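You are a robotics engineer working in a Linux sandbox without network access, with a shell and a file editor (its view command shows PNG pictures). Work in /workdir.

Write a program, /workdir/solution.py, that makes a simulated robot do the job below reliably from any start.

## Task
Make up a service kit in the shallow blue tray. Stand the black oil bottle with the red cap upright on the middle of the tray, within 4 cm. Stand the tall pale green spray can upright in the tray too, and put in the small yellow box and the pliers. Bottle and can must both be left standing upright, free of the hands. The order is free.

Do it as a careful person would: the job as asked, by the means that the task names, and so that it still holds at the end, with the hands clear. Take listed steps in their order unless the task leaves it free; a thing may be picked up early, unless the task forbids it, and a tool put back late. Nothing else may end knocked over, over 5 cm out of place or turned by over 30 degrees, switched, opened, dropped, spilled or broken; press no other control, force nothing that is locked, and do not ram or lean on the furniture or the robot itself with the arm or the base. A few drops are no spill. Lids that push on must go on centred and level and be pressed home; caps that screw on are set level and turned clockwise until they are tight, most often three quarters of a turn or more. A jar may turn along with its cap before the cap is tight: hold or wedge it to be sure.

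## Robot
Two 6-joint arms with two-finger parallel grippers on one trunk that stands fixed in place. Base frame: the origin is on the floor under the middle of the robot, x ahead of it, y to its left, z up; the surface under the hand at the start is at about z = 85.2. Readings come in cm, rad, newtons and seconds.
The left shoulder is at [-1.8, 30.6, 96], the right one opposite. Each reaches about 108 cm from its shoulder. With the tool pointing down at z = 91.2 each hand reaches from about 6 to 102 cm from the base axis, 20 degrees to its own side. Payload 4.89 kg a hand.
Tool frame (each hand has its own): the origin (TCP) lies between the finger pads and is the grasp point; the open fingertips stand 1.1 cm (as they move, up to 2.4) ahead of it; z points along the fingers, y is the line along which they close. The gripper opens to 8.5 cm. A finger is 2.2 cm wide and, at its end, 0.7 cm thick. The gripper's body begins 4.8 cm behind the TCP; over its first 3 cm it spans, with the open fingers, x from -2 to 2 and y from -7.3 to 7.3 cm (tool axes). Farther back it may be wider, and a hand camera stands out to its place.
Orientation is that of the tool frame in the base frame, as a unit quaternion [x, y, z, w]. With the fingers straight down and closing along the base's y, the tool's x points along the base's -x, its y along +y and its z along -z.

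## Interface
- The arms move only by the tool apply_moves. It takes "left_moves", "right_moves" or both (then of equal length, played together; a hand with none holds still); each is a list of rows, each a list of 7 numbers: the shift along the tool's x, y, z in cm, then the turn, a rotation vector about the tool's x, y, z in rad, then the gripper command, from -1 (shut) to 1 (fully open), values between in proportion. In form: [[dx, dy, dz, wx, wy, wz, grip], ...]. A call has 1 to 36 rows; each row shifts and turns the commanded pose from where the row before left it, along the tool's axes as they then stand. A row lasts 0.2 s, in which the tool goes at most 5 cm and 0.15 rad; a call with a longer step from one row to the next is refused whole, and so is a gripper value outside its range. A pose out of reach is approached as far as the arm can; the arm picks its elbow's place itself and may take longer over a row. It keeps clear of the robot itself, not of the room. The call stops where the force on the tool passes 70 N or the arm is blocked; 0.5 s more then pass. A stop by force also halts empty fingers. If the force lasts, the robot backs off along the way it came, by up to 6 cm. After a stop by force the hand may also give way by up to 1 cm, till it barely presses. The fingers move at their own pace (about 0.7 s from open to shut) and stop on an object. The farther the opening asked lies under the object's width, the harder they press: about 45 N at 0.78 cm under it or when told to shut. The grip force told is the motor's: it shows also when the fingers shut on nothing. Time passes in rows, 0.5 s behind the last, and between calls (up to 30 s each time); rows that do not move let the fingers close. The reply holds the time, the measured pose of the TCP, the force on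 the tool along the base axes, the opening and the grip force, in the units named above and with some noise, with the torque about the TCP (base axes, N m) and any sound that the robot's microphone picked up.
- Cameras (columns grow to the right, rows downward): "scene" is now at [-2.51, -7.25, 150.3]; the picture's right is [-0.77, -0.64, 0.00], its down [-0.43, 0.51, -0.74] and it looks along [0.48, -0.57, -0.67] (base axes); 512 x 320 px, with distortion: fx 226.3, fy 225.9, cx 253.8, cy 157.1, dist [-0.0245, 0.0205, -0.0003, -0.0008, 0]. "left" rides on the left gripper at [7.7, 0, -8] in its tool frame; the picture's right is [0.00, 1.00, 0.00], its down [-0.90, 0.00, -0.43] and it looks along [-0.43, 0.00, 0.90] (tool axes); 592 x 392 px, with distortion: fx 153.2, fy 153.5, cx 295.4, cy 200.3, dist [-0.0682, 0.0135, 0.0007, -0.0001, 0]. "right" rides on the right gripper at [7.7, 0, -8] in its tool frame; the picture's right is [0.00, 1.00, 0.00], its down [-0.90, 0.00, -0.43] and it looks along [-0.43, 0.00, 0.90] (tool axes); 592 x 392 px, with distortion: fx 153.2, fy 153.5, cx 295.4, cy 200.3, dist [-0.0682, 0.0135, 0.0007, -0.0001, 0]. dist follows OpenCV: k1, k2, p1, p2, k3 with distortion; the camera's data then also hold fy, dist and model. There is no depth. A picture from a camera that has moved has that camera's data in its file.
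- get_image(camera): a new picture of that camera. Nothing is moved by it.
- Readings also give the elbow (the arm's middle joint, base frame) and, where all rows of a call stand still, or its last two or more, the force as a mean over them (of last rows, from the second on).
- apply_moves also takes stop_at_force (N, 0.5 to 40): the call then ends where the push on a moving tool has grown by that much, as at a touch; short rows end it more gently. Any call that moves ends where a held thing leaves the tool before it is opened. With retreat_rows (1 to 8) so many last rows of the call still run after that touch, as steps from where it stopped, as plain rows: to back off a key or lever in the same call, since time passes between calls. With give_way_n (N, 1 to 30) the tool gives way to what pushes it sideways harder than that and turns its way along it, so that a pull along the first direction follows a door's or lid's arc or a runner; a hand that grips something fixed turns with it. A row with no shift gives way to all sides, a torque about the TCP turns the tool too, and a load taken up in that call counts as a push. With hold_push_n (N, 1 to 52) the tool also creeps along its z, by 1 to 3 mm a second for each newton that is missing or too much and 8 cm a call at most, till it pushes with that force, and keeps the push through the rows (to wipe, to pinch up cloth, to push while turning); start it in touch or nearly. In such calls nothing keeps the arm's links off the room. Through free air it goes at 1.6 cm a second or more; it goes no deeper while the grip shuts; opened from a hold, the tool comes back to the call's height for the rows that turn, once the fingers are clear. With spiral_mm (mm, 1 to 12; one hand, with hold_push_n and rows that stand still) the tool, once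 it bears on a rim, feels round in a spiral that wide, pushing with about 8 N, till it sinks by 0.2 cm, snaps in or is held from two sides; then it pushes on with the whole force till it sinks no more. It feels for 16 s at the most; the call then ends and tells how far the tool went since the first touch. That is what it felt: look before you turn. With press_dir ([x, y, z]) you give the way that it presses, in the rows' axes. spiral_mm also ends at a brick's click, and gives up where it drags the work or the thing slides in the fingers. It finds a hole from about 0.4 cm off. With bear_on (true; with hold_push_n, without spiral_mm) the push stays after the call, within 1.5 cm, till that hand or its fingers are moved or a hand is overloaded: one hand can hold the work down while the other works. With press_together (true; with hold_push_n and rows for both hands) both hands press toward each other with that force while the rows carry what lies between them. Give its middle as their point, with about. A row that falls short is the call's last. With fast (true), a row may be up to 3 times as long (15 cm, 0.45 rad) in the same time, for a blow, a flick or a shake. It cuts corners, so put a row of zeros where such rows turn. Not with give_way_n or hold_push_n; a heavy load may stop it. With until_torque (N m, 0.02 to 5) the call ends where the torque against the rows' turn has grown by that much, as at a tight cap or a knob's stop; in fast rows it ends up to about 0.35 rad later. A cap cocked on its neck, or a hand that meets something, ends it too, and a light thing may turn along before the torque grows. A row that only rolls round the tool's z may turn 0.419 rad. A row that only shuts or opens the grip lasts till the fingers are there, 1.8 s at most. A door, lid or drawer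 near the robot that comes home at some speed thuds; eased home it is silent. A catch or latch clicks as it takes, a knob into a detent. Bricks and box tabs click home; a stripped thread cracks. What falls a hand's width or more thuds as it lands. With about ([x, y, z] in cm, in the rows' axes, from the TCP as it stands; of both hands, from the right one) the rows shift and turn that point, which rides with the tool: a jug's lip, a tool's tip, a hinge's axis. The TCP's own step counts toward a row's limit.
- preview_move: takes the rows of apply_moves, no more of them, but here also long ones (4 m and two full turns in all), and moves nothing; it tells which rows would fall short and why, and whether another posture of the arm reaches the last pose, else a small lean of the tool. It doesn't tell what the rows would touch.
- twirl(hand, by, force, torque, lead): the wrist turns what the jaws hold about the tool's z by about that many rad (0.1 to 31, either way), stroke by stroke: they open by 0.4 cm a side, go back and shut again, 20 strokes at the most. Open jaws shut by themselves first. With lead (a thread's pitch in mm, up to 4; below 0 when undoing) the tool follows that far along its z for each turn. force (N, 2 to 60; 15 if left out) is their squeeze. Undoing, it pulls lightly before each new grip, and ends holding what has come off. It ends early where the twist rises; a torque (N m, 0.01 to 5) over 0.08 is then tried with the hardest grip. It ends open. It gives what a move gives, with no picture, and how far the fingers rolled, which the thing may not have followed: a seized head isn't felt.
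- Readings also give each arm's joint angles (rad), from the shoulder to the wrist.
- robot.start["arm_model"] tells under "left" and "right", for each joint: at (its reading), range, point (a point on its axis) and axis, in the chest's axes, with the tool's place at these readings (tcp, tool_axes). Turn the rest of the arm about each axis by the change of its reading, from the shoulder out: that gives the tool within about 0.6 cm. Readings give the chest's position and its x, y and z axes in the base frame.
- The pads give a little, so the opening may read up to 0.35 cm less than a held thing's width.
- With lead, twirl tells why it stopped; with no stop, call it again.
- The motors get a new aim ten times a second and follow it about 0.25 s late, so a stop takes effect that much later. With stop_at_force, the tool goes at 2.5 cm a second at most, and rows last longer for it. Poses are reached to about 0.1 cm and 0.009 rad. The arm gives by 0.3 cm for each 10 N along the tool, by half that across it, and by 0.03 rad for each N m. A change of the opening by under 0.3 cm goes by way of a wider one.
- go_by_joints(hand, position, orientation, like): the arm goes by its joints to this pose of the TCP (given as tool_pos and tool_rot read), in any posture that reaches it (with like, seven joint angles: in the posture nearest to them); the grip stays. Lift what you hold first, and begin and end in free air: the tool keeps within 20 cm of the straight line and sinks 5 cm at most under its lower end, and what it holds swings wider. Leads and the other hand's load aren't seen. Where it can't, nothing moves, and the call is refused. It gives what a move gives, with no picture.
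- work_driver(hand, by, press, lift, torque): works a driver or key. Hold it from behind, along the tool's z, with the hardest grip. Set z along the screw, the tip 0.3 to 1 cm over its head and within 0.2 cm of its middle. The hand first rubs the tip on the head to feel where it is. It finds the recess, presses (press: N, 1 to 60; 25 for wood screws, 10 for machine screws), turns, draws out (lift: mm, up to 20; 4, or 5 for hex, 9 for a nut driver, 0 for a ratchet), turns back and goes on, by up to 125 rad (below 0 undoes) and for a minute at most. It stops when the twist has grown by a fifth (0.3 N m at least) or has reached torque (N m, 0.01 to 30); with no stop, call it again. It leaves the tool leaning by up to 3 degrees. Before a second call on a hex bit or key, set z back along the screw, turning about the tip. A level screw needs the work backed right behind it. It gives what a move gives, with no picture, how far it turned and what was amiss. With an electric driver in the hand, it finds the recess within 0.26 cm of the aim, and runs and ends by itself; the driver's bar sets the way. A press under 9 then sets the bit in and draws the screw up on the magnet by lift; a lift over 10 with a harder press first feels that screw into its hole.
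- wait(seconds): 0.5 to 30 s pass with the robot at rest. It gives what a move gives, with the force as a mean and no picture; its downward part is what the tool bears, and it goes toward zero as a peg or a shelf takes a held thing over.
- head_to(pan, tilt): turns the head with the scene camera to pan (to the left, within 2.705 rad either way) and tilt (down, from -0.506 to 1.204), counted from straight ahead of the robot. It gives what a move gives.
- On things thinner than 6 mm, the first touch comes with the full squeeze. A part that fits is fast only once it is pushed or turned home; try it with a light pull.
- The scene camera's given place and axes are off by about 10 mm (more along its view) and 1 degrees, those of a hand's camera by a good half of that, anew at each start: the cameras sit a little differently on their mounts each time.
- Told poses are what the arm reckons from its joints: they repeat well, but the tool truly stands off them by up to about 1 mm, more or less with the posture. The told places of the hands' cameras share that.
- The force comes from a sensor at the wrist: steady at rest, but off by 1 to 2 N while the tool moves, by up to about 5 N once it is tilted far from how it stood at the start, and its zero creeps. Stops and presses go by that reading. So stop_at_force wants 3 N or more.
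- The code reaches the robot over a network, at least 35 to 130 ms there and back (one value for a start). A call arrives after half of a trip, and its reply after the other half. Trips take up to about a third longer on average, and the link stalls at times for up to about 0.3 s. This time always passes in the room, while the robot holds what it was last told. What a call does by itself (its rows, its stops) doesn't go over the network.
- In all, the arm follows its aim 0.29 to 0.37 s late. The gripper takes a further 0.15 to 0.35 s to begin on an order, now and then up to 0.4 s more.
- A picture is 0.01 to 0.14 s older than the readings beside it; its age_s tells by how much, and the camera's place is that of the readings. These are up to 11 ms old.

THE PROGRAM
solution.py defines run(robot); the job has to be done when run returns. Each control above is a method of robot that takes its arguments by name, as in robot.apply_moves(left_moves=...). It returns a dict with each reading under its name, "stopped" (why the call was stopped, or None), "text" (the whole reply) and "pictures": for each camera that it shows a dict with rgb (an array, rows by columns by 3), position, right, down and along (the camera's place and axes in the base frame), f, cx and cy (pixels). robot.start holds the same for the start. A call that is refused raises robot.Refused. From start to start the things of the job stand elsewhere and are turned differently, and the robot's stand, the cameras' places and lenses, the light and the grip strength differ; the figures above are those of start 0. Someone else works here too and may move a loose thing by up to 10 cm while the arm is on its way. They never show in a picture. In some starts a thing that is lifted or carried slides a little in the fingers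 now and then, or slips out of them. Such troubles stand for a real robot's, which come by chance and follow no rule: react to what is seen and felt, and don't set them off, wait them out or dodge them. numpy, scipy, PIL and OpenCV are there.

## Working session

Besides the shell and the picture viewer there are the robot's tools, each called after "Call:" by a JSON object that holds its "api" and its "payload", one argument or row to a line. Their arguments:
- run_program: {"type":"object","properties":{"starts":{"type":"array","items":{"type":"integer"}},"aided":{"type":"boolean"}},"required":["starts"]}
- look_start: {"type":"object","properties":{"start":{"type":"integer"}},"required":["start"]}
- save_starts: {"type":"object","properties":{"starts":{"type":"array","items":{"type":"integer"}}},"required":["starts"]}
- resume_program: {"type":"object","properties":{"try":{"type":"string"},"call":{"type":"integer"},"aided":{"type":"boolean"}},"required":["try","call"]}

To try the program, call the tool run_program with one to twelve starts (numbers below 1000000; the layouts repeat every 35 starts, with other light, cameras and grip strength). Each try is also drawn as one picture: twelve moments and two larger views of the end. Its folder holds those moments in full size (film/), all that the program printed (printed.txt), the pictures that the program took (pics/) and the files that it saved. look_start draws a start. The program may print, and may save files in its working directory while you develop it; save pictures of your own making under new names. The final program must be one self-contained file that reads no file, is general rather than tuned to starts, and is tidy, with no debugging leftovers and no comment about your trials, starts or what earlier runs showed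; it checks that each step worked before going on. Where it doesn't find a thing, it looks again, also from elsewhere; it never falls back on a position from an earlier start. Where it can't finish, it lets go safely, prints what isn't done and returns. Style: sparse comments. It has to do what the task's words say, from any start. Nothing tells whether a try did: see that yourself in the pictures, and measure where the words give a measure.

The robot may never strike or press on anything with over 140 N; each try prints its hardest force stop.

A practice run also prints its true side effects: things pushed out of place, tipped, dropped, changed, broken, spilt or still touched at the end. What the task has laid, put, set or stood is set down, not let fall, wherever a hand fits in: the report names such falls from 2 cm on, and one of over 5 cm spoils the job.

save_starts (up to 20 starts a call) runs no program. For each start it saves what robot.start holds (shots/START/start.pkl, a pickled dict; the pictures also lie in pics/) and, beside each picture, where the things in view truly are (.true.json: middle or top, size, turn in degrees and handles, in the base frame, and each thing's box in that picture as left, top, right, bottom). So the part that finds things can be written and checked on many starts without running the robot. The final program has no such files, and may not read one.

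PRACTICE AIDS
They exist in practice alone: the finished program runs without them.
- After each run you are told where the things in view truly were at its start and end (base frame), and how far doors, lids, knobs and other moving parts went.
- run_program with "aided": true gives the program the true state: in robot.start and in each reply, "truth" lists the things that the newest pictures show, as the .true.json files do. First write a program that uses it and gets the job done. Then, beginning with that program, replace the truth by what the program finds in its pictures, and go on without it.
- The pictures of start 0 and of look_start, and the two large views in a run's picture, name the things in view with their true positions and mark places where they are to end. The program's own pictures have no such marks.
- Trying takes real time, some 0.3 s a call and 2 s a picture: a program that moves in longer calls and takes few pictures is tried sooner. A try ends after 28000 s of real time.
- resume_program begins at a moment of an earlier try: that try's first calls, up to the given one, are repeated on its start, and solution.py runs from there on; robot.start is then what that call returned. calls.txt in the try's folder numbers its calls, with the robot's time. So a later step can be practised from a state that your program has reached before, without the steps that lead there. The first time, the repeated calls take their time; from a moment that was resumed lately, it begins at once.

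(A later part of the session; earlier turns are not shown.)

```bash
cd /workdir; cat src/g_job.py
```

```text
# ---------------------------------------------------------------- the job

SURE = {"tray": 0.6, "bottle": 0.6, "can": 0.8, "box": 0.6, "pliers": 0.8}
MOST_LOAD = {"bottle": 11.0, "can": 10.0, "box": 4.0, "pliers": 6.5}


class Trouble(Exception):
    pass


class Job:
    def __init__(self, robot):
        self.robot, self.state = robot, dict(robot.start)
        pictures = robot.start["pictures"]
        self.cameras = {name: Camera(pictures[name], self.tool(name) if name in HANDS else None) for name in pictures}
        self.room = Room({hand: Arm(hand, robot.start) for hand in HANDS}, {hand: self.cameras[hand].mount.p for hand in HANDS})
        self.views = [View(self.cameras[name], pictures[name], FULL_OPEN) for name in pictures]
        self.asked = dict.fromkeys(HANDS, FULL_OPEN)
        self.hand = self.held = self.apparent = None
        self.hang = self.tare = 0.0
        self.doubted, self.dropped = set(), set()
        self.known_free = np.concatenate([np.c_[points[:, :2], radii + 8] for points, radii in map(self.body, HANDS)]
                                         + [[(*(arm.base - 14 * arm.mirror)[:2], 19) for arm in self.room.arms.values()]])

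    # ---- moving

    def tool(self, hand=None):
        hand = hand or self.hand
        return Pose(np.array(self.state[f"{hand}_tool_pos"], float), Rotation.from_quat(self.state[f"{hand}_tool_rot"]).as_matrix())

    def opening(self, hand=None):
        return float(np.clip(self.state[f"{hand or self.hand}_opening"], 0, FULL_OPEN))

    def grip(self, hand=None):
        return Grip(hand or self.hand, self.opening(hand), self.held, self.hang)

    def upward_force(self):
        return self.state[f"{self.hand}_ft_force"][2]

    def load(self):
        return self.tare - self.upward_force()

    def body(self, hand):
        return self.room.body(self.grip(hand), self.tool(hand))[2:]

    def rows(self, poses, hand):
        """The rows that lead from where the tool is through these poses."""
        steps = compose(invert(join([stack([self.tool(hand)]), nth(poses, slice(-1))])), poses)
        grip = np.full(len(poses.p), 2 * self.asked[hand] / FULL_OPEN - 1)
        return {f"{hand}_moves": np.c_[steps.p, Rotation.from_matrix(steps.R).as_rotvec(), grip].tolist()}

    def is_refused(self, legs):
        """Asks the robot whether it can follow the legs. Postures that it can't take are avoided from then on."""
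        path = join(legs)
        path = nth(path, np.linspace(0, len(path.p) - 1, min(len(path.p), MOST_ROWS)).round().astype(int))
        short = self.robot.preview_move(**self.rows(path, self.hand)).get(f"{self.hand} hand would fall short")
        if short:
            log("REFUSED", short)
            rows = np.int32(re.findall(r"\d+", short.split("(")[0])) - 1
            self.room.barred += list(self.room.arms[self.hand].solve(path)[0][rows[[0, -1]]])
        return bool(short)

    def follow(self, legs, speed=4.0, spin=0.13, hand=None, **options):
        """Moves along the legs. Returns why it was stopped, if it was."""
        hand, calls = hand or self.hand, []
        for poses in (poses for leg in legs for poses in timed(leg, speed, spin)):
            calls.append(join([calls.pop(), poses]) if calls and len(calls[-1].p) + len(poses.p) <= MOST_ROWS else poses)
        for call in calls:
            self.state.update(self.robot.apply_moves(**self.rows(call, hand), **options))
            if self.state["stopped"]:
                return self.state["stopped"]
            if np.linalg.norm(self.tool(hand).p - call.p[-1]) > 1.5:
                return "the arm fell short"
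        return None

    def move(self, legs, **options):
        stopped = self.follow(legs, **options)
        if stopped:
            raise Trouble(stopped)

        self.asked[self.hand] = opening
        self.state.update(self.robot.apply_moves(**{f"{self.hand}_moves": [[0.0] * 6 + [2 * opening / FULL_OPEN - 1]] * 3}))

    # ---- looking

    def look(self, name=None):
        name = name or self.hand
        picture = self.robot.get_image(camera=name)["pictures"][name]
        return View(self.cameras[name], picture, self.opening(name) if name in HANDS else None)

    def level(self, points):
        inside = False
        if "tray" in self.room.things:
            x, y, _ = np.moveaxis((points - self.room.things["tray"].p) @ self.room.things["tray"].R, -1, 0)
            inside = outline_distance(x, y, *TRAY_HALF, TRAY_CORNER) < -1
        return np.where(inside, TRAY_FLOOR, BENCH + 0 * points[..., 0])

    def middle(self):
        return np.mean([pose.p for pose in self.room.things.values()], 0)

    def refence(self):
        discs = [self.known_free, np.reshape([(*pose.p[:2], 15) for pose in self.room.things.values()], (-1, 3))]
        if self.room.clutter:
            discs.append(np.c_[self.room.clutter.bench, np.full(len(self.room.clutter.bench), 5)])
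        self.room.fence(np.concatenate(discs))

    def find(self, name, views, middle, reach, fallen=False):
        if name == "pliers":
            return locate_pliers(views, self.level, middle, reach)
        return locate(name, views, self.level if name != "tray" else lambda p: BENCH,
                      lambda p: p[0] > 10 and np.linalg.norm((p - middle)[:2]) < reach, fallen)

    def take_stock(self, views):
        things = self.room.things
        for name in PARTS:
            found = self.find(name, views, *((things["tray"].p, 70) if "tray" in things else (np.zeros(3), 135)))
            if found and found.score > SURE[name]:
                things[name] = found.pose
        if self.hand and self.cameras[self.hand].calibrated:
            found = self.find("pliers", views, self.middle(), 50)
            if found.score > SURE["pliers"]:
                things["pliers"] = found.pose
        self.refence()

    def prepare(self):
        """Gets a first idea of where the work is, picks the nearer hand, and takes the other one out of its way."""
        self.take_stock(self.views)
        for pan in (0.0, -0.7, 0.7, -1.4, 1.4):
            if len(self.room.things) < 2:
                self.state.update(self.robot.head_to(pan=pan, tilt=0.75))
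                self.views.append(self.look("scene"))
                self.take_stock(self.views)
        if not self.room.things:
            raise Trouble("none of the things is in sight")
        self.hand = min(HANDS, key=lambda hand: np.linalg.norm(self.room.arms[hand].base - self.middle()))
        for hand in HANDS:
            tool = self.tool(hand)
            self.follow([line(tool, shifted(tool, max(BENCH + 39 - tool.p[2], 0) * UP))], hand=hand)
        for hand in set(HANDS) - {self.hand}:
            arm = self.room.arms[hand]
            self.follow([line(self.tool(hand), Pose(arm.base + [36, 12, 28] * arm.mirror, self.tool(hand).R))], hand=hand)
            self.room.resting[hand] = self.body(hand)

    def stereo_poses(self, tool):
        axes = tool.R @ self.cameras[self.hand].mount.R
        return [shifted(tool, -BASELINE * axes[..., 0]), shifted(tool, -BASELINE * axes[..., 1]), tool]

    def next_station(self, seen, focus, spread, stereo=False):
        """Goes to the clear place that adds most to what the views have shown around the focus points."""
        middle, camera = np.mean(focus, 0), self.cameras[self.hand]
        spots = np.concatenate([level_grid(middle, 54, 9, BENCH + height).reshape(-1, 3) for height in (0, 21)])
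        weight = np.exp(-(np.linalg.norm((spots[:, None] - focus)[..., :2], axis=-1).min(1) / spread) ** 2)
        weight *= np.clip((spots[:, 0] - np.min(focus, 0)[0]) / 10 + 1, 0, 1)
        eyes = np.concatenate([level_grid(middle, 42, 7, BENCH + height).reshape(-1, 3) for height in (46, 52)])
        aims = np.concatenate([share * middle + (1 - share) * (eyes * [1, 1, 0] + BENCH * UP) for share in (0.2, 0.7)])
        tools, efforts = camera_poses(self.room, self.grip(), self.tool(), np.tile(eyes, (2, 1)), aims)

        def sight(poses):
            rays = spots - poses.p[:, None]
            x, y = np.moveaxis(camera.project(rays @ poses.R), -1, 0) / np.reshape(camera.rays.shape[1::-1], (2, 1, 1))
            rays = unit(rays)
            return rays, np.clip((-rays[..., 2] - 0.4) * 4, 0, 1) * (np.abs(x - 0.5) < 0.42) * (y > 0.08) * (y < 0.62)

        rays, shown = sight(compose(tools, camera.mount))
        novelty, unlike = np.ones(shown.shape), np.ones(len(efforts))
        for view in seen:
            old_rays, old = sight(stack([view.pose]))
            novelty *= 1 - old * (0.3 + 0.7 * np.exp(-((rays - old_rays) ** 2).sum(-1) / 0.25))
            unlike = np.minimum(unlike, np.linalg.norm(tools.R[..., 1] - view.tool.R[:, 1], axis=1))
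        gain = (shown * novelty) @ weight
        merit = gain / gain.max(initial=1e-9) + 0.3 * unlike * stereo - 0.02 * efforts
        for n, batch in enumerate(np.array_split(np.argsort(-merit), 1 + len(merit) // 200)):
            stops = self.stereo_poses(nth(tools, batch))[0 if stereo else 2:]
            for i in np.flatnonzero(np.min([self.room.clearance(self.grip(), poses) for poses in stops], 0) > 0.5)[:2]:
                route = self.room.high_route if self.room.clutter else self.room.route
                legs, gap = route(self.grip(), self.tool(), nth(stops[0], i), BENCH + 34)
                if gap > max(0.4 - 0.3 * n, -2) and not self.is_refused(legs + [stack([nth(poses, i) for poses in stops])]):
                    self.move(legs)
                    views = [self.look()]
                    for poses in stops[1:]:
                        self.move([line(self.tool(), nth(poses, i))])
                        views.append(self.look())
                    return views
        raise Trouble("no place to look from")

    def survey(self):
        """Looks the bench over from several sides: calibrates the camera, finds the things, maps the rest."""
        room, camera = self.room, self.cameras[self.hand]
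        stations, mains = [], []
        for _ in range(10):
            if len(stations) >= 5 and len(room.things) == 5:
                break
            focus = np.array([pose.p for pose in room.things.values()])
            try:
                stations.append(self.next_station(mains, focus, 22 if len(room.things) == 5 else 40, stereo=True))
            except Trouble as trouble:
                print(f"Looking round: {trouble}.")
                continue
            mains.append(stations[-1][-1])
            if len(stations) in (3, 5, 7):
                calibrate(camera, mains + [view for view in self.views if view.camera is camera], self.middle())
            self.take_stock(mains + [view for view in self.views if view.camera is camera or not camera.calibrated])
        clutter, arm = Clutter(self.middle()), room.arms[self.hand]
        for station in stations:
            for view in station[:-1]:
                view.update()
            links = np.r_[arm.solve(station[-1].tool)[2], [arm.base]][::2]
            radii = np.r_[arm.RADII, 9][::2]
            clutter.add(station, lambda x: (room.to_things(x) < 2) | (np.linalg.norm(x[:, None] - links, axis=-1) < radii + 4).any(1)
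                        | (np.linalg.norm(x - arm.base, axis=-1) < 15))
        clutter.settle(room.to_things)
        room.clutter = clutter
        self.refence()

    def search(self, names):
        """Looks for these things afresh, from more and more sides, till the views agree on where they are."""
        things, views, names = self.room.things, [], list(names)
        last = {name: things.get(name, things["tray"]).p for name in names}
        self.asked[self.hand] = FULL_OPEN
        while names and len(views) < 7:
            views += self.next_station(views, np.array([last[name] for name in names]), 10 + 3 * len(views))
            for name in names[:] if len(views) > 1 else ():
                found = self.find(name, views, last[name], min(10 * len(views), 40), fallen=True)
                plain = found and (name == "pliers" or is_upright(found.pose))
                if found and found.score > SURE[name] * (1 if plain else 2) and len(views) > (1 if plain else 2):
                    things[name] = found.pose
                    names.remove(name)
        for name in set(names) - {"tray"}:
            things.pop(name, None)
        self.doubted.clear()
        self.refence()

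    def watch(self):
        """Takes a picture and follows the things that it shows to have moved. Returns it, and whether any had."""
        view, things, moved = self.look(), self.room.things, False
        for name in (name for name in PARTS if name in things and not (self.held and name == self.held[0])):
            judge = edge_match if name == "tray" else lambda *args: agreement(*args)[0]
            score = judge(name, things[name], view)
            if score > 0.5 or agreement(name, things[name], view)[1] < 0.3 or (name == "tray" and view.pose.p[2] < BENCH + 21):
                continue
            found = self.find(name, [view], main_spot(name, things[name]), 13, fallen=name != "bottle")
            if found and found.score > 0.4 and displacement(name, things[name], found.pose) > (3.0 if name == "tray" else 1.5):
                log("watch", name, score, judge(name, found.pose, view), found.pose.p)
                if judge(name, found.pose, view) > max(0.6, score + 0.25):
                    things[name], moved = found.pose, True
                    self.doubted.add(name)
        return view, moved

    # ---- picking up

    def check_ahead(self):
        view, moved = self.watch()
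        if moved:
            raise Trouble("something has moved")
        return view

    def refit(self, name, view, least_gain=-0.025):
        """The thing's pose from close by, if that agrees better with the picture than the known one."""
        old = self.room.things[name]
        if name == "pliers":
            pose, score = locate_pliers([view], self.level, old.p, 3)
        else:
            ways = ON_LEVEL[:2] if name == "bottle" or (name == "can" and is_upright(old)) else ON_LEVEL
            pose = fit(name, old, [view], rounds=3, ways=ways, trust=1.0 if name == "can" else 0.02)
            if agreement(name, pose, view)[0] < agreement(name, old, view)[0] + least_gain:
                pose = old
            score = agreement(name, pose, view, max)[0]
        log("refit", name, score, pose.p - old.p, heading(pose.R @ old.R.T))
        if score < 0.4:
            self.doubted.add(name)
            raise Trouble(f"lost sight of the {name}")
        return pose

    def reach_for(self, name, plan):
        """Goes to just short of the thing, looking on the way. Returns the pose in which to take hold."""
        for attempt in (1, 2, 3):
            if self.is_refused(plan.legs + [line(backed(plan.tool, HOVER), plan.tool), lift(name, self.room.things[name], plan.tool)[0]]):
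                break
            self.asked[self.hand] = APPROACH[name]
            self.move(plan.legs[:2])
            for piece in pieces(plan.legs[2], 6):
                if len(plan.legs[2].p) > 3:
                    self.check_ahead()
                self.move([piece], speed=2.5)
            pose = self.refit(name, self.check_ahead())
            change, self.room.things[name] = compose(pose, invert(self.room.things[name])), pose
            tool = compose(change, plan.tool)
            if np.linalg.norm(tool.p - plan.tool.p) < 1.0 and abs(heading(change.R)) < 0.15 * attempt:
                self.move([line(self.tool(), backed(tool, HOVER))], speed=1.5)
                return tool
            plan = plan_pick(self.room, self.hand, self.tool(), name)
            if not plan:
                break
        raise Trouble(f"no way to take hold of the {name}")

    def pick(self, name, plan):
        tool = self.reach_for(name, plan)
        try:
            for by in (HOVER / 2, 0):
                self.move([line(self.tool(), backed(tool, by))], speed=1.0, stop_at_force=6)
                if np.linalg.norm(self.refit(name, self.check_ahead(), 0.18).p - self.room.things[name].p) > 1.3:
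                    raise Trouble(f"the {name} moved")
            self.tare = self.upward_force()
            self.set_grip(0.0)
            log("grip", name, self.opening(), self.state[f"{self.hand}_grip_force"])
            if abs(self.opening() - WIDTH[name]) > 0.8:
                raise Trouble(f"the fingers missed the {name}")
        except Trouble:
            self.doubted.add(name)
            self.let_go(name)
            raise
        pose, tool = self.room.things[name], self.tool()
        path, in_hand = lift(name, pose, tool)
        self.held = name, in_hand
        if name != "pliers":
            seen = fit(name, pose, [self.look()], ways=ANY_WAY[:3], trust=0.3)
            self.apparent = shifted(in_hand, (seen.p - pose.p) @ tool.R)
        if self.carry([path], speed=0.5, stop_at_force=25) or self.load() > MOST_LOAD[name]:
            self.abandon()
            raise Trouble(f"the {name} caught on something")

    def let_go(self, name):
        self.set_grip(max(RELEASE[name], self.asked[self.hand]))
        self.held, self.hang = None, 0.0
        self.follow([line(self.tool(), backed(self.tool(), HOVER))], speed=1.5)

    # ---- setting down

    def carry(self, legs, **options):
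        """Moves with the thing in the hand. Returns why it was stopped, if it was."""
        name, in_hand = self.held
        stopped = self.follow(legs, **options)
        self.room.things[name] = compose(self.tool(), in_hand)
        if "left the tool" in str(stopped) or self.opening() < WIDTH[name] - 1.0:
            spot = apply(self.room.things[name], np.array([MIDDLE[name]]))[0]
            self.room.things[name] = standing(*spot[:2], z=self.level(spot))
            self.doubted.update((name, "tray"))
            self.dropped.add(name)
            if self.opening() > 0.5 and self.load() > 1.8:
                self.lower()
            self.let_go(name)
            raise Trouble(f"the {name} slipped out")
        return stopped

    def lower(self):
        """Goes straight down till what hangs in the fingers bears on something."""
        self.follow([line(self.tool(), shifted(self.tool(), (BENCH + 2 - self.tool().p[2]) * UP))], speed=0.3, stop_at_force=4)

    def has_changed(self):
        """Looks whether the held thing has slid in the fingers or another one has moved, and follows it."""
        (name, in_hand), tool, (view, moved) = self.held, self.tool(), self.watch()
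        slip = name != "pliers" and slip_of(name, compose(tool, self.apparent), view)
        if slip:
            slip = compose(invert(tool), compose(slip, tool))
            self.held, self.apparent = (name, compose(slip, in_hand)), compose(slip, self.apparent)
        return moved or bool(slip)

    def set_down(self, plan, early):
        """Carries out the plan and lets go. False if something changed on the way, or the touch came too early."""
        name, down = self.held[0], descent(self.grip(), plan.tool)
        log("carry", plan.gap, plan.tool.p, plan.legs[1].p[0, 2] - plan.tool.p[2])
        legs = plan.legs if name == "pliers" else self.room.having(name, None).lowered(self.grip(), plan.legs)
        log("heights", np.round(join(legs).p[:, 2] - plan.tool.p[2] + 0.4, 1))
        if self.is_refused(legs + [down, line(plan.tool, backed(plan.tool, HOVER))]):
            return False
        for piece in (piece for leg in legs for piece in pieces(leg, 9)):
            stopped = self.carry([piece], speed=2.5, spin=0.1)
            if self.has_changed() or stopped:
                return False
        down = join([down, stack([shifted(plan.tool, -3.5 * UP)])])
        self.carry([down], speed=0.4 if name == "pliers" else 0.25, stop_at_force=14 if self.hang else 4)
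        log("down", self.tool().p - plan.tool.p)
        height = self.tool().p[2] - plan.tool.p[2]
        if height > early:
            self.hang = max(self.hang, height) if name == "pliers" else 0.0
            self.carry([line(self.tool(), shifted(self.tool(), 1.5 * UP))], speed=1.0)
            return False
        self.room.things[name] = compose(plan.tool, self.held[1])
        self.dropped.discard(name)
        self.let_go(name)
        self.watch()
        return True

    def place(self, name):
        """Sets the held thing down in the tray, or else back where it came from."""
        origin = compose(self.tool(), self.held[1])
        origin = shifted(origin, (self.level(origin.p) - lowest_point(name, origin)) * UP)
        for attempt in range(12):
            self.has_changed()
            plan = attempt < 9 and plan_carry(self.room, self.grip(), self.tool())
            if not plan or plan.gap < -2:
                plan = plan_to(self.room, self.grip(), self.tool(), compose(origin, invert(self.held[1])))
            if not plan or plan.gap < -2:
                break
            if self.set_down(plan, 0.8 if attempt < 2 else 2.8):
                return
        self.abandon()
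        raise Trouble(f"no way to set the {name} down in the tray")

    def abandon(self):
        """Sets what is in the hand down on whatever is below."""
        self.doubted.update((self.held[0], "tray"))
        self.dropped.add(self.held[0])
        self.lower()
        self.let_go(self.held[0])

    # ---- the whole

    def undone(self):
        return [name for name in ORDER if name in self.dropped or not is_done(name, self.room.things)]

    def leave_fallen(self):
        """What has slipped into the tray and lies well there is set down anew only where the hand gets at it with ease."""
        for name in [name for name in self.dropped if is_done(name, self.room.things)]:
            plan = len(self.room.tried[name]) < 4 and plan_pick(self.room, self.hand, self.tool(), name)
            if not plan or plan.gap < 0.3:
                print(f"The {name} slipped from the fingers into the tray; left there.")
                self.dropped.remove(name)

    def work(self):
        self.prepare()
        self.survey()
        if "tray" not in self.room.things:
            raise Trouble("the tray is nowhere to be seen")
        room, dead_ends = self.room, 0
        for _ in range(20):
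            try:
                log("things", {n: np.round([*p.p, heading(p.R), lean_of(p.R)], 2).tolist() for n, p in self.room.things.items()})
                if self.doubted:
                    self.search(self.doubted)
                self.leave_fallen()
                if not self.undone():
                    self.search(self.room.things)
                    if not self.undone():
                        return
                names = sorted(set(self.undone()) & set(room.things), key=lambda n: (len(room.tried[n]) // 3, ORDER.index(n)))
                _, name, plan = plan_order(room, self.hand, self.tool(), names, -1.0 - 0.4 * dead_ends)
                log("options", _, name, plan and plan.gap, plan and plan.tool.R[:, 2])
                if plan:
                    room.tried[name].append(plan.tool.R)
                    self.pick(name, plan)
                    self.place(name)
                elif dead_ends < 3:
                    dead_ends += 1
                    self.doubted.update(self.undone())
                else:
                    break
            except Trouble as trouble:
                log("TROUBLE", trouble)
                print(f"Trying again: {trouble}.")
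        raise Trouble("no way to go on")

    def withdraw(self):
        if self.held:
            self.abandon()
        if self.hand:
            top = self.room.arms[self.hand].raised(self.tool(), max(ABOVE_ALL - self.tool().p[2], 0))
            self.follow([line(self.tool(), top)], speed=1.0, stop_at_force=10)


def run(robot):
    job = Job(robot)
    try:
        job.work()
    except Exception as trouble:
        log("STOPPED", __import__("traceback").format_exc())
        print(f"Stopped: {trouble}.")
        job.withdraw()
    log("things", {n: np.round([*p.p, heading(p.R), lean_of(p.R)], 2).tolist() for n, p in job.room.things.items()})
    undone = job.undone()
    print(f"Not set down in the tray as asked: {', '.join(undone)}." if undone else "The kit is complete.")
```

```bash
cd /workdir; cat src/e_room.py src/f_plan.py
```

```text
# ---------------------------------------------------------------- clearance and paths

# held: the thing's name and its pose in the tool frame; hang: how far held pliers hang down
Grip = namedtuple("Grip", "hand opening held hang", defaults=(None, 0.0))
LINKS = len(Arm.RADII)


def load_balls(held, on_the_way):
    """The held thing's balls in the tool frame. On the way, the pliers may swing down and creep at any time."""
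    name, in_hand = held
    points = BALLS[name][:, :3]
    if name == "pliers" and on_the_way:
        R = turn(np.outer(np.linspace(0, 1.5, 4), unit(np.cross(UP, in_hand.R[:, 0]))))
        in_hand, points = Pose(in_hand.p + 0.6 * in_hand.R[:, 2], R @ in_hand.R), points * [1.2, 1, 0]
    points = apply(in_hand, points).reshape(-1, 3)
    return np.c_[points, np.resize(BALLS[name][:, 3], len(points))]


class Room:
    """What is where, and how much room a hand's pose leaves."""

    def __init__(self, arms, cameras):
        self.arms, self.cameras = arms, cameras
        self.things, self.resting = {}, {}
        self.tried, self.barred = {name: [] for name in BALLS}, []
        self.clutter = self.bounds = None

    def having(self, name, pose):
        """The same room with the thing at that pose, or without it."""
        other = copy.copy(self)
        other.things = {n: p for n, p in {**self.things, name: pose}.items() if p}
        return other

    def fence(self, discs):
        """Keeps the arms over the area that these discs (x, y, radius) span: beyond it there may be walls."""
        outward = ring(1, 1, 1, 0, 32)[:, :2]
        self.bounds = outward, (discs[:, :2] @ outward.T + discs[:, 2:]).max(0)

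    def within(self, points):
        outward, limits = self.bounds
        return (limits - points[..., :2] @ outward.T).min(-1)

    def body(self, grip, tool):
        arm = self.arms[grip.hand]
        q, ok, links = arm.solve(tool)
        hand = hand_balls(grip.opening, self.cameras[grip.hand])
        points, radii = np.concatenate([links, apply(tool, hand[:, :3])], -2), np.r_[arm.RADII, hand[:, 3]]
        return q, ok, points, radii

    def to_things(self, points, apart_from=None):
        return np.min([distance_to(name, pose, points) for name, pose in self.things.items() if name != apart_from]
                      + [np.full(points.shape[:-1], 20.0)], 0)

    def gaps(self, grip, tools, target=None, on_the_way=False):
        """Each ball's gap at each tool pose, less a margin for what isn't known exactly; the balls; the joints."""
        q, ok, points, radii = self.body(grip, tools)
        own, knuckles = len(radii), LINKS + FINGER_BALLS
        margin = np.r_[np.full(LINKS, 0.7), np.full(own - LINKS, 0.4)]
        if grip.held:
            balls = load_balls(grip.held, on_the_way)
            points = np.concatenate([points, apply(tools, balls[:, :3])], 1)
            radii, margin = np.r_[radii, balls[:, 3]], np.r_[margin, np.full(len(balls), 0.3)]
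        gap = np.minimum(self.within(points), self.to_things(points, target))
        if self.clutter:
            gap[:, 2:] = np.minimum(gap[:, 2:], self.clutter.distance(points[:, 2:]))
        above = points[..., 2] - BENCH
        above[:, :2] += 5
        above[:, LINKS:knuckles] += 5
        above[:, knuckles:own] += 1
        above[:, own:] += 0.7 if on_the_way and grip.held and grip.held[0] != "pliers" else 20
        gap = np.minimum(gap, above)
        trunk = np.hypot(points[..., 0] + 3, points[..., 1]) - 6
        gap = np.minimum(gap, trunk) - radii - margin

        outer = np.r_[LINKS - 3:LINKS, LINKS + 8:len(radii)]
        own_arm = np.linalg.norm(points[:, outer, None] - points[:, None, :11], axis=-1) - radii[outer, None] - radii[:11]
        gap[:, outer] = np.minimum(gap[:, outer], own_arm.min(2) + 0.5)
        for hand, (other, other_radii) in self.resting.items():
            if hand != grip.hand:
                large = other_radii > 2
                apart = np.linalg.norm(points[:, :, None] - other[large], axis=-1) - np.maximum(other_radii[large], 8)
                gap = np.minimum(gap, apart.min(2) - radii - 1)
        if target in self.things:
            rest = np.r_[:LINKS, knuckles:own]
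            touch = distance_to(target, self.things[target], points[:, rest]) - radii[rest]
            gap[:, rest] = np.minimum(gap[:, rest], 4 * (touch - 0.15))
        for posture in self.barred:
            gap[:, LINKS - 1] = np.minimum(gap[:, LINKS - 1], 15 * np.linalg.norm(q - posture, axis=1) - 4)
        gap[~ok] = -20
        return gap, points, q

    def clearance(self, grip, tools, target=None):
        ok = self.arms[grip.hand].solve(tools)[1]
        least = np.full(ok.shape, -20.0)
        if ok.any():
            least[ok] = self.gaps(grip, nth(tools, ok), target)[0].min(1)
        return least

    def swing_gaps(self, grip, start, tools):
        """The shoulder's least gap as it swings round from the start to each pose, whatever the route."""
        arm, angles = self.arms[grip.hand], np.linspace(-2.9, 2.9, 291)
        gaps = self.to_things(arm.shoulder(angles)) - arm.RADII[0] - 0.7
        at = np.clip(np.searchsorted(angles, arm.solve(start)[0][0]), 1, len(angles) - 1)
        gaps = np.where(gaps >= gaps[at - 1:at + 1].min(), np.maximum(gaps, 0.5), gaps)
        least = np.r_[np.minimum.accumulate(gaps[:at][::-1])[::-1], np.minimum.accumulate(gaps[at:])]
        return np.interp(arm.solve(tools)[0][..., 0], angles, least)

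    def path_gap(self, grip, path, enough):
        """The least gap along the path. A ball that is in a tight spot at either end may stay as near to it."""
        gap, points, q = self.gaps(grip, path, on_the_way=True)
        if gap[1:].min(initial=0) <= -20 or np.abs(np.diff(q, axis=0)).max(initial=0) > 0.6:
            return -20.0
        credit = 0
        for end in (0, -1):
            near = np.clip(2 - np.linalg.norm(points - points[end], axis=-1) / 5, 0, 1)
            credit = np.maximum(credit, (enough - gap[end] + 0.25) * near * (gap > gap[end] - 0.25))
        return (gap + credit)[1:].min()

    def route(self, grip, start, goal, lowest=BENCH, enough=2.5):
        """Up, across and down, no higher than is worth it. Returns the legs and their clearance."""
        across = np.cross(UP, unit((goal.p - start.p) * [1, 1, 0]))
        base = max(lowest, min(start.p[2], goal.p[2]))
        options = itertools.product((0, 1.2, 2.3, 3.5, 5, 6.5, 8, 11, 15, 20, 26, 33), (0, 6, -6, 13, -13), (0, 1))
        best, best_merit = (None, -np.inf), -np.inf
        for cost, rise, bow, long_way in sorted((0.05 * (o[0] + 0.4 * abs(o[1]) + 8 * o[2]), *o) for o in options):
            if enough - cost < best_merit:
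                break
            a, b = (self.arms[grip.hand].raised(q, max(base + rise - q.p[2], 0)) for q in (start, goal))
            middle = line(a, b, bow * across, long_way)
            if self.arms[grip.hand].solve(middle)[1][1:].all():
                legs = [line(start, a), middle, line(b, goal)]
                gap = self.path_gap(grip, join(legs), enough)
                merit = min(gap, enough) + 2 * min(gap - 0.5, 0) - cost
                if merit > best_merit:
                    best, best_merit = (legs, gap), merit
        return best

    def high_route(self, grip, start, goal, height):
        """A route at that height if there is a clear one, else at any."""
        legs, gap = self.route(grip, start, goal, height)
        return (legs, gap) if gap > 0.5 else self.route(grip, start, goal)

    def lowered(self, grip, legs):
        """The same route, kept low wherever there is room: what is carried low can't fall far."""
        start, middle, goal = nth(legs[0], 0), legs[1], nth(legs[2], -1)
        needed = np.minimum(self.gaps(grip, middle, on_the_way=True)[0], 2.4) - 0.1
        drops, steps = np.zeros(len(middle.p)), np.arange(len(middle.p))
        for drop in np.arange(0, 30, 0.5):
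            clear = (self.gaps(grip, shifted(middle, -(drop + 0.5) * UP), on_the_way=True)[0] > needed).all(1)
            drops[clear & (drops == drop)] += 0.5
            if drops.max() <= drop:
                break
        drops[-1] = min(drops[-1], middle.p[-1, 2] - goal.p[2])
        drops = (drops + 1.5 * np.abs(steps[:, None] - steps)).min(1)
        middle = shifted(middle, -drops[:, None] * UP)
        low = [line(start, nth(middle, 0)), middle, line(nth(middle, -1), goal)]
        return low if self.path_gap(grip, join(low), 1.0) > min(self.path_gap(grip, join(legs), 1.0), 1.0) - 0.2 else legs


def line(start, goal, bow=0.0, long_way=False):
    """Poses from start to goal; the turn about the vertical is kept apart, so that upright stays upright."""
    spin = heading(goal.R @ start.R.T)
    if long_way:
        spin -= np.copysign(2 * np.pi, spin)
    rest = turn_between(start.R, turn_z(-spin) @ goal.R)
    steps = max((np.linalg.norm(goal.p - start.p) + np.linalg.norm(bow)) / 2.0, (abs(spin) + np.linalg.norm(rest)) / 0.12)
    t = np.linspace(0, 1, int(np.ceil(steps)) + 1 + (steps == 0))[:, None]
    return Pose(start.p + t * (goal.p - start.p) + np.sin(np.pi * t) * bow, turn_z(spin * t[:, 0]) @ turn(t * rest) @ start.R)


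def pieces(path, most):
    """The path cut into even pieces of at most so many steps."""
    steps = len(path.p) - 1
    cuts = np.linspace(0, steps, 1 + int(np.ceil(steps / max(most, 1)))).round().astype(int)
    return [nth(path, slice(a, b + 1)) for a, b in zip(cuts, cuts[1:])]


def timed(path, speed, spin):
    """The path resampled to one pose a row, in runs that fit into a call, each with a gentle start and end."""
    angles = Rotation.from_matrix(np.swapaxes(path.R[:-1], 1, 2) @ path.R[1:]).as_rotvec()
    cost = np.maximum(np.linalg.norm(np.diff(path.p, axis=0), axis=1) / speed, np.linalg.norm(angles, axis=1) / spin)
    clock = np.r_[0, np.cumsum(cost + 1e-9)]
    runs = int(np.ceil((clock[-1] - 0.01) / (MOST_ROWS - 3)))
    for run in range(runs):
        rows = np.arange(int(np.ceil(clock[-1] / runs)) + (2 if clock[-1] > 1 else 0))
        pace = np.minimum(np.minimum(rows, rows[::-1]) + 1, 3)
        at = np.interp((run + np.cumsum(pace) / pace.sum()) * clock[-1] / runs, clock, np.arange(len(clock)))
        i = np.minimum(at.astype(int), len(cost) - 1)
        t = (at - i)[:, None]
        yield Pose(path.p[i] + t * (path.p[i + 1] - path.p[i]), path.R[i] @ turn(t * angles[i]))


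def camera_poses(room, grip, start, eyes, aims):
    """Tool poses within reach that put the camera at the eyes with the aims in the free part of its picture,
    and the effort of getting there."""
    eyes, aims = (np.repeat(a, 12, 0) for a in np.broadcast_arrays(eyes, aims))
    spins = np.arange(len(eyes)) * np.pi / 6
    z = unit(aims - eyes)
    x = unit(np.cross(np.c_[np.sin(spins), -np.cos(spins), 0 * spins], z))
    R = np.stack([x, np.cross(z, x), z], -1)
    tools = Pose(eyes - R @ room.cameras[grip.hand], R)
    q, ok, _ = room.arms[grip.hand].solve(tools)
    ok &= (z[:, 2] < -0.55) & (np.abs(q[:, 5]) < 2.6) & (room.swing_gaps(grip, start, tools) > 0.4)
    return nth(tools, ok), effort(room.arms[grip.hand], start, nth(tools, ok))


def effort(arm, start, tools):
    return np.abs(arm.solve(tools)[0] - arm.solve(start)[0]) @ [2, 1, 1, 1, 1, 1.5]


# ---------------------------------------------------------------- grips and places

ORDER = ("pliers", "box", "can", "bottle")
HOVER = 7.0
ABOVE_ALL = BENCH + 28
OVER_HANDLES = 13.0
WIDTH = {"bottle": 4.0, "can": 6.5, "box": 2.8, "pliers": 2.0}
APPROACH = {"bottle": 7.2, "can": FULL_OPEN, "box": 6.4, "pliers": 4.8}
RELEASE = {"bottle": 6.2, "can": FULL_OPEN, "box": 5.2, "pliers": 3.8}
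MIDDLE = {"bottle": (0, 0, 9), "can": (0, 0, 10), "box": (0, 0, 4.25), "pliers": (-3, 0.5, 0.6)}
ALL_ROUND = np.arange(24) * np.pi / 12

# tool: where the hand takes hold or lets go; outcome: the tool's and the thing's poses once that is in its place
Plan = namedtuple("Plan", "tool legs gap merit outcome")


def backed(tools, by):
    return Pose(tools.p - by * tools.R[..., 2], tools.R)


def grips(name, pose):
    """Tool poses that take hold of the thing, and how much each is disliked."""
    level_yaws = ALL_ROUND[::12] + np.arctan2(pose.R[2, 1], pose.R[2, 0])
    if name == "bottle":
        yaws, most = (ALL_ROUND, 60) if is_upright(pose) else (level_yaws, 120)
        rows = [((0, 0, 21.3), yaw, lean, 0.012 * abs(lean)) for yaw in yaws for lean in range(-most, most + 1, 15)]
    elif name == "can":
        upright = (16.8, 55, 0.4), (15.5, 65, 0.1), (13.0, 72, 0), (14.5, 80, 0.3)
        yaws, holds = (ALL_ROUND, upright) if is_upright(pose) else (level_yaws, [(11.0, lean, 0) for lean in (66, 74, 82, 90)])
        rows = [((0, 0, height), yaw, side * lean, cost + 0.3 * (side < 0)) for yaw in yaws for side in (1, -1) for height, lean, cost in holds]
    elif name == "box" and is_upright(pose):
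        rows = [((0, 0, 6.2), yaw, lean, 0.012 * abs(lean)) for yaw in ALL_ROUND[::6] for lean in range(-60, 61, 15)]
    else:
        flat = name == "pliers"
        long_axis = pose.R[:, 0 if flat else 2]
        point = pose.p + pose.R @ ((0.1, 0, 0.6) if flat else MIDDLE[name])
        pose = standing(*point[:2], np.arctan2(long_axis[1], long_axis[0]), max(point[2] - (0.5 if flat else 0.8), BENCH + 0.1))
        rows = [(1.1 * np.sin(np.radians(abs(lean))) * UP - finger_reach(WIDTH[name]) * tool_axes(yaw, np.radians(lean))[:, 2], yaw, lean,
                 0.06 * abs(lean) + 0.002 * lean ** 2 + 0.8 * (yaw == 0) if flat else 0.012 * abs(lean))
                for yaw in (0, np.pi) for lean in np.arange(-4, 5) * (8 if flat else 11)]
    tools = compose(pose, stack([Pose(np.array(point, float), tool_axes(yaw, np.radians(lean))) for point, yaw, lean, _ in rows]))
    if name == "bottle":
        tools.p[:, 2] = np.maximum(tools.p[:, 2], TRAY_FLOOR + 2.6)
    return tools, np.array([row[3] for row in rows])


def lift(name, pose, tool):
    """The path that takes the gripped thing off the bench, and the thing's pose in the hand after it.
    A fallen bottle is swung up about its foot. Only while it lies low can its weight turn the cap between the fingers."""
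    if name != "bottle" or is_upright(pose):
        return line(tool, shifted(tool, UP)), compose(invert(tool), pose)
    tilt, axis, cap = lean_of(pose.R), unit(upright_turn(pose.R[:, 2])), pose.p + pose.R @ CAP
    angles = np.linspace(0, tilt, 16)[:, None]
    edge = pose.p + 2.9 * np.cross(axis, -pose.R[:, 2])
    caps = edge + turn(angles * axis) @ (cap - edge)
    caps += (0.4 * angles / tilt + np.clip(angles - tilt + 0.2, 0, 1) * 5 * max(BENCH + TRAY_HEIGHT + 1 - edge[2], 1)) * UP
    pivot = np.clip(np.arccos(-tool.R[:, 2] @ pose.R[:, 2]) - 1.1, 0, max(2 * (tilt - 0.9), 0))
    turns = turn((angles - pivot * np.minimum(angles / max(tilt - 0.9, 0.1), 1)) * axis)
    path = Pose(caps + turns @ (tool.p - cap), turns @ tool.R)
    return path, compose(invert(nth(path, -1)), Pose(caps[-1] - CAP, at_rest(name, pose.R)))


def in_tray(name, pose, tray):
    """How far the thing keeps within the tray's walls."""
    x, y, _ = np.moveaxis(apply(compose(invert(tray), pose), BALLS[name][:, :3]), -1, 0)
    return (-outline_distance(x, y, *TRAY_HALF, TRAY_CORNER) - 1.0 - BALLS[name][:, 3]).min(-1)


def off_middle(name, pose, tray):
    return (np.linalg.norm((apply(pose, BALLS[name][:, :3]) - tray.p)[..., :2], axis=-1) - BALLS[name][:, 3]).min(-1)


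def is_done(name, things):
    if name not in things or "tray" not in things:
        return False
    pose, tray = things[name], things["tray"]
    if name == "bottle":
        well_placed = np.linalg.norm((pose.p - tray.p)[:2]) < 2.8
    else:
        well_placed = off_middle(name, pose, tray) > 4 or is_done("bottle", things)
    return well_placed and in_tray(name, pose, tray) > -0.8 and (name in ("box", "pliers") or lean_of(pose.R) < 0.1)


def at_rest(name, R):
    """The nearest orientation in which the thing may be set down."""
    axes = {"box": np.r_[R.T, -R.T], "pliers": np.array([R[:, 2], -R[:, 2]])}.get(name, R.T[2:])
    return turn(upright_turn(axes[np.argmax(axes[:, 2])])) @ R


def in_the_way(room, name, spots):
    """Dislike of spots that things still to come will need: the flat pliers get the end that the bottle comes in by."""
    things, tray = room.things, room.things["tray"]
    to_come = [other for other in ORDER if other != name and other in things and not is_done(other, things)]
    side = np.sign((things["bottle"].p - tray.p) @ tray.R[:, 0]) if "bottle" in to_come else 0
    at_that_end = side * (spots - tray.p) @ tray.R[:, 0] > 0
    if name == "pliers":
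        return 1.5 * ~at_that_end * bool({"box", "can"} & set(to_come))
    costs = 1.5 * at_that_end * ("pliers" in to_come)
    for other in {"bottle", "can"} & set(to_come):
        lane = np.linspace(things[other].p, tray.p, 20)
        costs = costs + 0.15 * np.clip(14 - np.linalg.norm(spots[:, None] - lane, axis=-1).min(1), 0, None)
    return costs


def places(room, name, pose):
    """Poses for the thing in the tray, turned about the vertical from pose, and how much each is disliked."""
    tray, rest = room.things["tray"], at_rest(name, pose.R)
    if name == "bottle":
        spots = apply(tray, np.array([(0, 0, 0), (1.5, 0, 0), (-1.5, 0, 0), (0, 1.5, 0), (0, -1.5, 0)]))
        costs = np.linalg.norm(spots - tray.p, axis=1)
    else:
        spots = apply(tray, np.array([(side * x, y, 0) for side in (1, -1) for x in (9, 10.5, 12, 13.5, 15)
                                      for y in (-7, -5, -2.5, 0, 2.5, 5, 7)]))
        costs = in_the_way(room, name, spots)
    spots, costs = np.repeat(spots, 24, 0), np.repeat(costs, 24)
    across = rest[:, np.argmin(np.abs(rest[2]) + [0, 0.1, 0.2])]
    R = np.tile(turn_z(ALL_ROUND + heading(tray.R) - np.arctan2(across[1], across[0])), (len(spots) // 24, 1, 1)) @ rest
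    p = spots - (R @ MIDDLE[name]) * [1, 1, 0]
    p[:, 2] = TRAY_FLOOR - lowest_point(name, Pose(np.zeros(3), rest))
    poses = Pose(p, R)
    keep = in_tray(name, poses, tray) > 0.9
    if name != "bottle":
        aside = off_middle(name, poses, tray)
        keep &= (aside > 7.5) | is_done("bottle", room.things)
        costs = costs + 0.25 * np.clip(10 - aside, 0, None)
    return nth(poses, keep), costs[keep]


def strain(arm, tools):
    """Dislike of postures near the ends of the arm's reach and of its joints' ranges."""
    q = arm.solve(tools)[0]
    return np.clip(0.3 - np.minimum(q - arm.LOW, arm.HIGH - q), 0, None).sum(-1) * 4


def worth(gaps):
    return np.where(gaps > 0, 2.2 * np.sqrt(np.clip(gaps, 0, 2.5)), 5 * gaps - 1)


def rank_places(room, grip, start):
    """Tool poses that set the held thing down, best first; their gaps and merits."""
    name, in_hand = grip.held
    room, arm = room.having(name, None), room.arms[grip.hand]
    poses, costs = places(room, name, compose(start, in_hand))
    tools = compose(poses, invert(in_hand))
    swing = room.swing_gaps(grip, start, tools)
    keep = arm.solve(tools)[1] & arm.solve(backed(tools, HOVER))[1] & (swing > -0.5)
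    tools, costs, swing = nth(tools, keep), costs[keep], swing[keep]
    gaps = np.minimum(room.clearance(Grip(grip.hand, RELEASE[name], grip.held), tools), swing + 1)
    gaps = np.minimum(gaps, room.clearance(Grip(grip.hand, RELEASE[name]), backed(tools, HOVER)))
    merits = worth(gaps) - costs - 0.06 * effort(arm, start, tools) - strain(arm, tools)
    order = np.argsort(-merits)
    return nth(tools, order), gaps[order], merits[order]


def descent(grip, tool):
    """The last stretch to the pose that sets the thing down. Hanging pliers land on their handles and are laid over."""
    name, in_hand = grip.held
    if name != "pliers":
        return line(shifted(tool, 2.5 * UP), tool)
    share = np.linspace(0, 1, 5)[:, None]
    arc = grip.hang * ((share - 0.55) * (tool.R @ in_hand.R[:, 0]) + (1 - share ** 2 / 3) * UP)
    points = dense(np.r_[[(*arc[0, :2], OVER_HANDLES)], arc, [np.zeros(3)]])[:-3]
    return Pose(tool.p + points, np.tile(tool.R, (len(points), 1, 1)))


def plan_to(room, grip, start, tool, gap=np.inf, merit=0.0):
    """The way by which the held thing is set down with the tool at this pose."""
    room, down = room.having(grip.held[0], None), descent(grip, tool)
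    legs, way = room.route(grip, start, nth(down, 0), down.p[0, 2], enough=1.0)
    if not legs:
        return None
    way = min(way, room.clearance(grip, down).min() + 0.5)
    merit += 3 * min(way - 1, 0) - 0.1 * max(legs[1].p[0, 2] - tool.p[2] - 5, 0)
    return Plan(tool, legs, min(gap, way), merit, (tool, compose(tool, grip.held[1])))


def plan_carry(room, grip, start, tries=6):
    tools, gaps, merits = rank_places(room, grip, start)
    best = None
    for i in range(min(tries, len(gaps))):
        if best and best.merit > merits[i] - 0.4:
            break
        plan = plan_to(room, grip, start, nth(tools, i), gaps[i], merits[i])
        if plan and (not best or plan.merit > best.merit):
            best = plan
    return best


def plan_pick(room, hand, start, name):
    """The grip from which the thing can best be brought to a place in the tray, with the route to above it."""
    arm, pose, empty = room.arms[hand], room.things[name], Grip(hand, APPROACH[name])
    tools, costs = grips(name, pose)
    for R in room.tried[name][1:]:
        costs = costs + np.clip(1.5 - np.linalg.norm(tools.R - R, axis=(1, 2)), 0, None)
    gaps = np.min([room.clearance(empty, backed(tools, by), name) for by in (0, HOVER / 2, HOVER)]
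                  + [room.swing_gaps(empty, start, backed(tools, HOVER)) + 0.5], 0)
    merits = worth(gaps) - costs - 0.04 * effort(arm, start, tools) - strain(arm, tools)
    options = []
    for i in np.argsort(-merits):
        if gaps[i] < -1 or (len(options) > 3 and merits[i] + 3.3 < sorted(o[0] for o in options)[-3]) or len(options) > 30:
            break
        path, in_hand = lift(name, pose, nth(tools, i))
        grip, way = Grip(hand, WIDTH[name], (name, in_hand)), room.having(name, None).clearance(Grip(hand, WIDTH[name]), path)[1:].min()
        place_merits = rank_places(room, grip, nth(path, -1))[2] if way > min(gaps[i], 0.3) - 0.3 else []
        if len(place_merits):
            options.append((merits[i] + place_merits[0], i, grip, nth(path, -1)))
    best = None
    for promise, i, grip, lifted in sorted(options, reverse=True)[:5]:
        if best and best.merit > promise - 0.5:
            break
        tool = nth(tools, i)
        near = np.linalg.norm(start.p - backed(tool, HOVER).p) < 8
        legs, gap = room.high_route(empty, start, backed(tool, HOVER), BENCH if near else ABOVE_ALL)
        carry = gap > -1 and plan_carry(room, grip, lifted, tries=2)
        if carry:
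            plan = Plan(tool, legs, min(gaps[i], gap, carry.gap), merits[i] + carry.merit + 5 * min(gap - 0.5, 0), carry.outcome)
            best = plan if not best or plan.merit > best.merit else best
    return best


def plan_order(room, hand, start, names, least_gap, bound=np.inf):
    """The least lack of room with which these things can go in one after the other, the first of them, and its plan."""
    best = min(bound, 5.0 * len(names)), None, None
    for name in names:
        plan = best[0] > 0.2 and plan_pick(room, hand, start, name)
        lack = max(0.2 - plan.gap, 0) if plan and plan.gap > least_gap else np.inf
        if lack < best[0] - 0.2:
            (tool, pose), others = plan.outcome, [other for other in names if other != name]
            lack += plan_order(room.having(name, pose), hand, backed(tool, HOVER), others, least_gap, best[0] - lack)[0]
        if lack < best[0] - 0.2:
            best = lack, name, plan
    return best
```

```bash
cd /workdir; cat dev/t_run.py; cat dev/mk.py; cat runs/033_start205/pics/048_right.json; cat dev/sum.sh; ls dev shots | head -100
```

```text
from t_find import *
def open_run(run,s):
    D=load(s,run); h=[x['cam'] for x in D['shots'] if x['cam']!='scene'][0]; cam=S.Camera(D['start']['pictures'][h],tool_of(D['start'],h))
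    V=lambda i: S.View(cam,D['shots'][i],min(8.5,D['shots'][i]['opening']))
    for i in range(9): V(i)
    if 'fix' in D: cam.fix=D['fix']; cam.calibrated=True
    else:
        T=truth(D); S.calibrate(cam,[S.View(cam,D['start']['pictures'][h],8.5)]+[V(i) for i in range(2,15,3)],np.array([55,-55,85.2]))
    return D,V
def truth_at(D,i):
    T={t['name']:t for t in D['start']['truth']}
    for s in D['shots'][:i+1]:
        for t in s['truth'] or []: T[t['name']]=t
    return T
COL=dict(blue=(255,0,0),red=(0,0,255),yellow=(0,255,255),green=(0,255,0),purple=(255,0,255))
def overlay(v,P={},masks=True):
    im=(255*(v.rgb[...,::-1]/255.)**.8).astype(np.uint8).copy()
    if masks:
        for c,m in v.masks.items(): im[m&v.free]=(im[m&v.free]*.5+np.array(COL[c])*.5)
        im[~v.free]//=2
    for n,p in P.items():
        for c,pts in S.PARTS.get(n,[]):
            cv2.drawContours(im,cv2.findContours(v.silhouette(S.apply(p,pts)).view(np.uint8),0,1)[0],-1,(255,255,255),1)
        if n=='pliers':
            for u in v.project(S.apply(p,np.c_[np.concatenate(S.SLEEVES+[S.HEAD]),np.full(28,.7)])): cv2.circle(im,tuple(np.int32(u).tolist()),1,(0,0,255),-1)
    return im

import fake,copy
def restore(run,s,i,truth_things=False):
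    D,V=open_run(run,s); r=fake.Fake(s%35); r.start=D['start']; r.st=dict(D['start']); j=S.Job(r); h=D['hand']; sh=D['shots'][i]
    j.take_stock=lambda v:None; j.room.things={n:S.Pose(*p) for n,p in D['shots'][15]['things'].items()}; j.prepare()
    j.room.things={n:S.Pose(*p) for n,p in sh['things'].items()}; j.cameras[h]=V(0).camera
    c=S.Clutter.__new__(S.Clutter); c.__dict__.update(D['clutter']); c.field=np.float32(c.field); j.room.clutter=c; j.refence()
    for d in (r.st,j.state): d[h+'_tool_pos'],d[h+'_tool_rot']=sh['tool']; d[h+'_opening']=sh['opening']
    j.held=sh['held'] and (sh['held'][0],S.Pose(*sh['held'][1])); return j,D,V
def why(room,grip,tools,target=None):
    if tools.p.ndim==1: tools=S.stack([tools])
    g,pts,q=room.gaps(grip,tools,target,len(tools.p)>3); i,b=np.unravel_index(g.argmin(),g.shape); p=pts[i,b]
    d={n:S.distance_to(n,P,p) for n,P in room.things.items() if not(grip.held and n==grip.held[0])}; d['clutter']=room.clutter.distance(p[None])[0]; d['bench']=p[2]-S.BENCH; d['fence']=room.within(p)
    return 'gap %.1f step %d/%d ball %d at %s %s q %s'%(g.min(),i,len(g),b,np.round(p),[(k,round(float(v),1)) for k,v in sorted(d.items(),key=lambda x:x[1])[:2]],np.round(q[i],1))
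S.log=lambda *a:None
import sys,glob
src=''.join(open(f).read() for f in sorted(glob.glob('/workdir/src/[a-z]_*.py')))
if len(sys.argv)>1 and sys.argv[1]=='final': out=''.join(l for l in src.splitlines(True) if not l.strip().startswith('log('))
else:
    out=src+open('/workdir/dev/dbg.py').read()+(open('/workdir/dev/'+sys.argv[1]).read() if len(sys.argv)>1 else 'BODY=_run\n')
open('/workdir/solution.py','w').write(out); compile(out,'s','exec'); print(out.count('\n'),'lines')
{"position": [46.74, -53.84, 137.25], "right": [-0.8649, 0.5019, 0.0024], "down": [0.4546, 0.7813, 0.4276], "along": [0.2128, 0.371, -0.904], "f": 153.2, "cx": 295.4, "cy": 200.3, "fy": 153.5, "dist": [-0.0682, 0.0135, 0.0007, -0.0001, 0], "model": "radial", "age_s": 0.029}#!/bin/bash
# usage: sum.sh RUN: one line per start with the notable events
for d in /workdir/runs/$1_start*; do echo "== ${d##*start}: $(grep -h '^options\|^TROUBLE\|^watch\|^REFUSED\|^down\|Traceback\|Error' $d/log.txt | sed 's/^options [-0-9.]* \([a-zA-Z]*\) \([-0-9.]*\).*/\1(\2)/; s/^down .*, \([-0-9.]*\)\]/d\1/; s/^watch \([a-z]*\) \([0-9.]*\) \([0-9.]*\).*/w:\1:\2>\3/; s/^TROUBLE \(.*\)/[\1]/' | cut -c1-90 | tr '\n' ' ')"; done
dev:
b_survey.py
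base0.py
camtools.py
data.py
dbg.py
e1.py
e2.py
e3.py
e4.py
e5.py
e6.py
ed.py
fake.py
kin0.py
lg.sh
lib.py
mk.py
sum.sh
t_b.py
t_b2.py
t_cal.py
t_cal2.py
t_can2.py
t_can3.py
t_closebox.py
t_col.py
t_crop.py
t_dbg.py
t_fallen.py
t_find.py
t_findbox.py
t_fix.py
t_glare.py
t_hold.py
t_holds.py
t_lay.py
t_mask.py
t_pl0.py
t_pl1.py
t_plan.py
t_prev.py
t_px.py
t_refit.py
t_run.py
t_sh.py
t_show.py
t_slip.py
t_slip2.py
t_slip3.py
t_slip4.py
t_st.py
t_st2.py
t_st3.py
t_start.py
t_tilt.py
t_tilts.py
t_top.py
t_tray.py
t_traymove.py
t_why.py
t_yellow.py
x_drop.py
x_pinch.py
x_prev.py
x_raise.txt
x_round.py
x_sh.py

shots:
0
1
10
11
12
13
14
15
16
17
18
19
2
20
21
22
23
24
25
26
27
28
29
3
30
31
32
33
34
4
```

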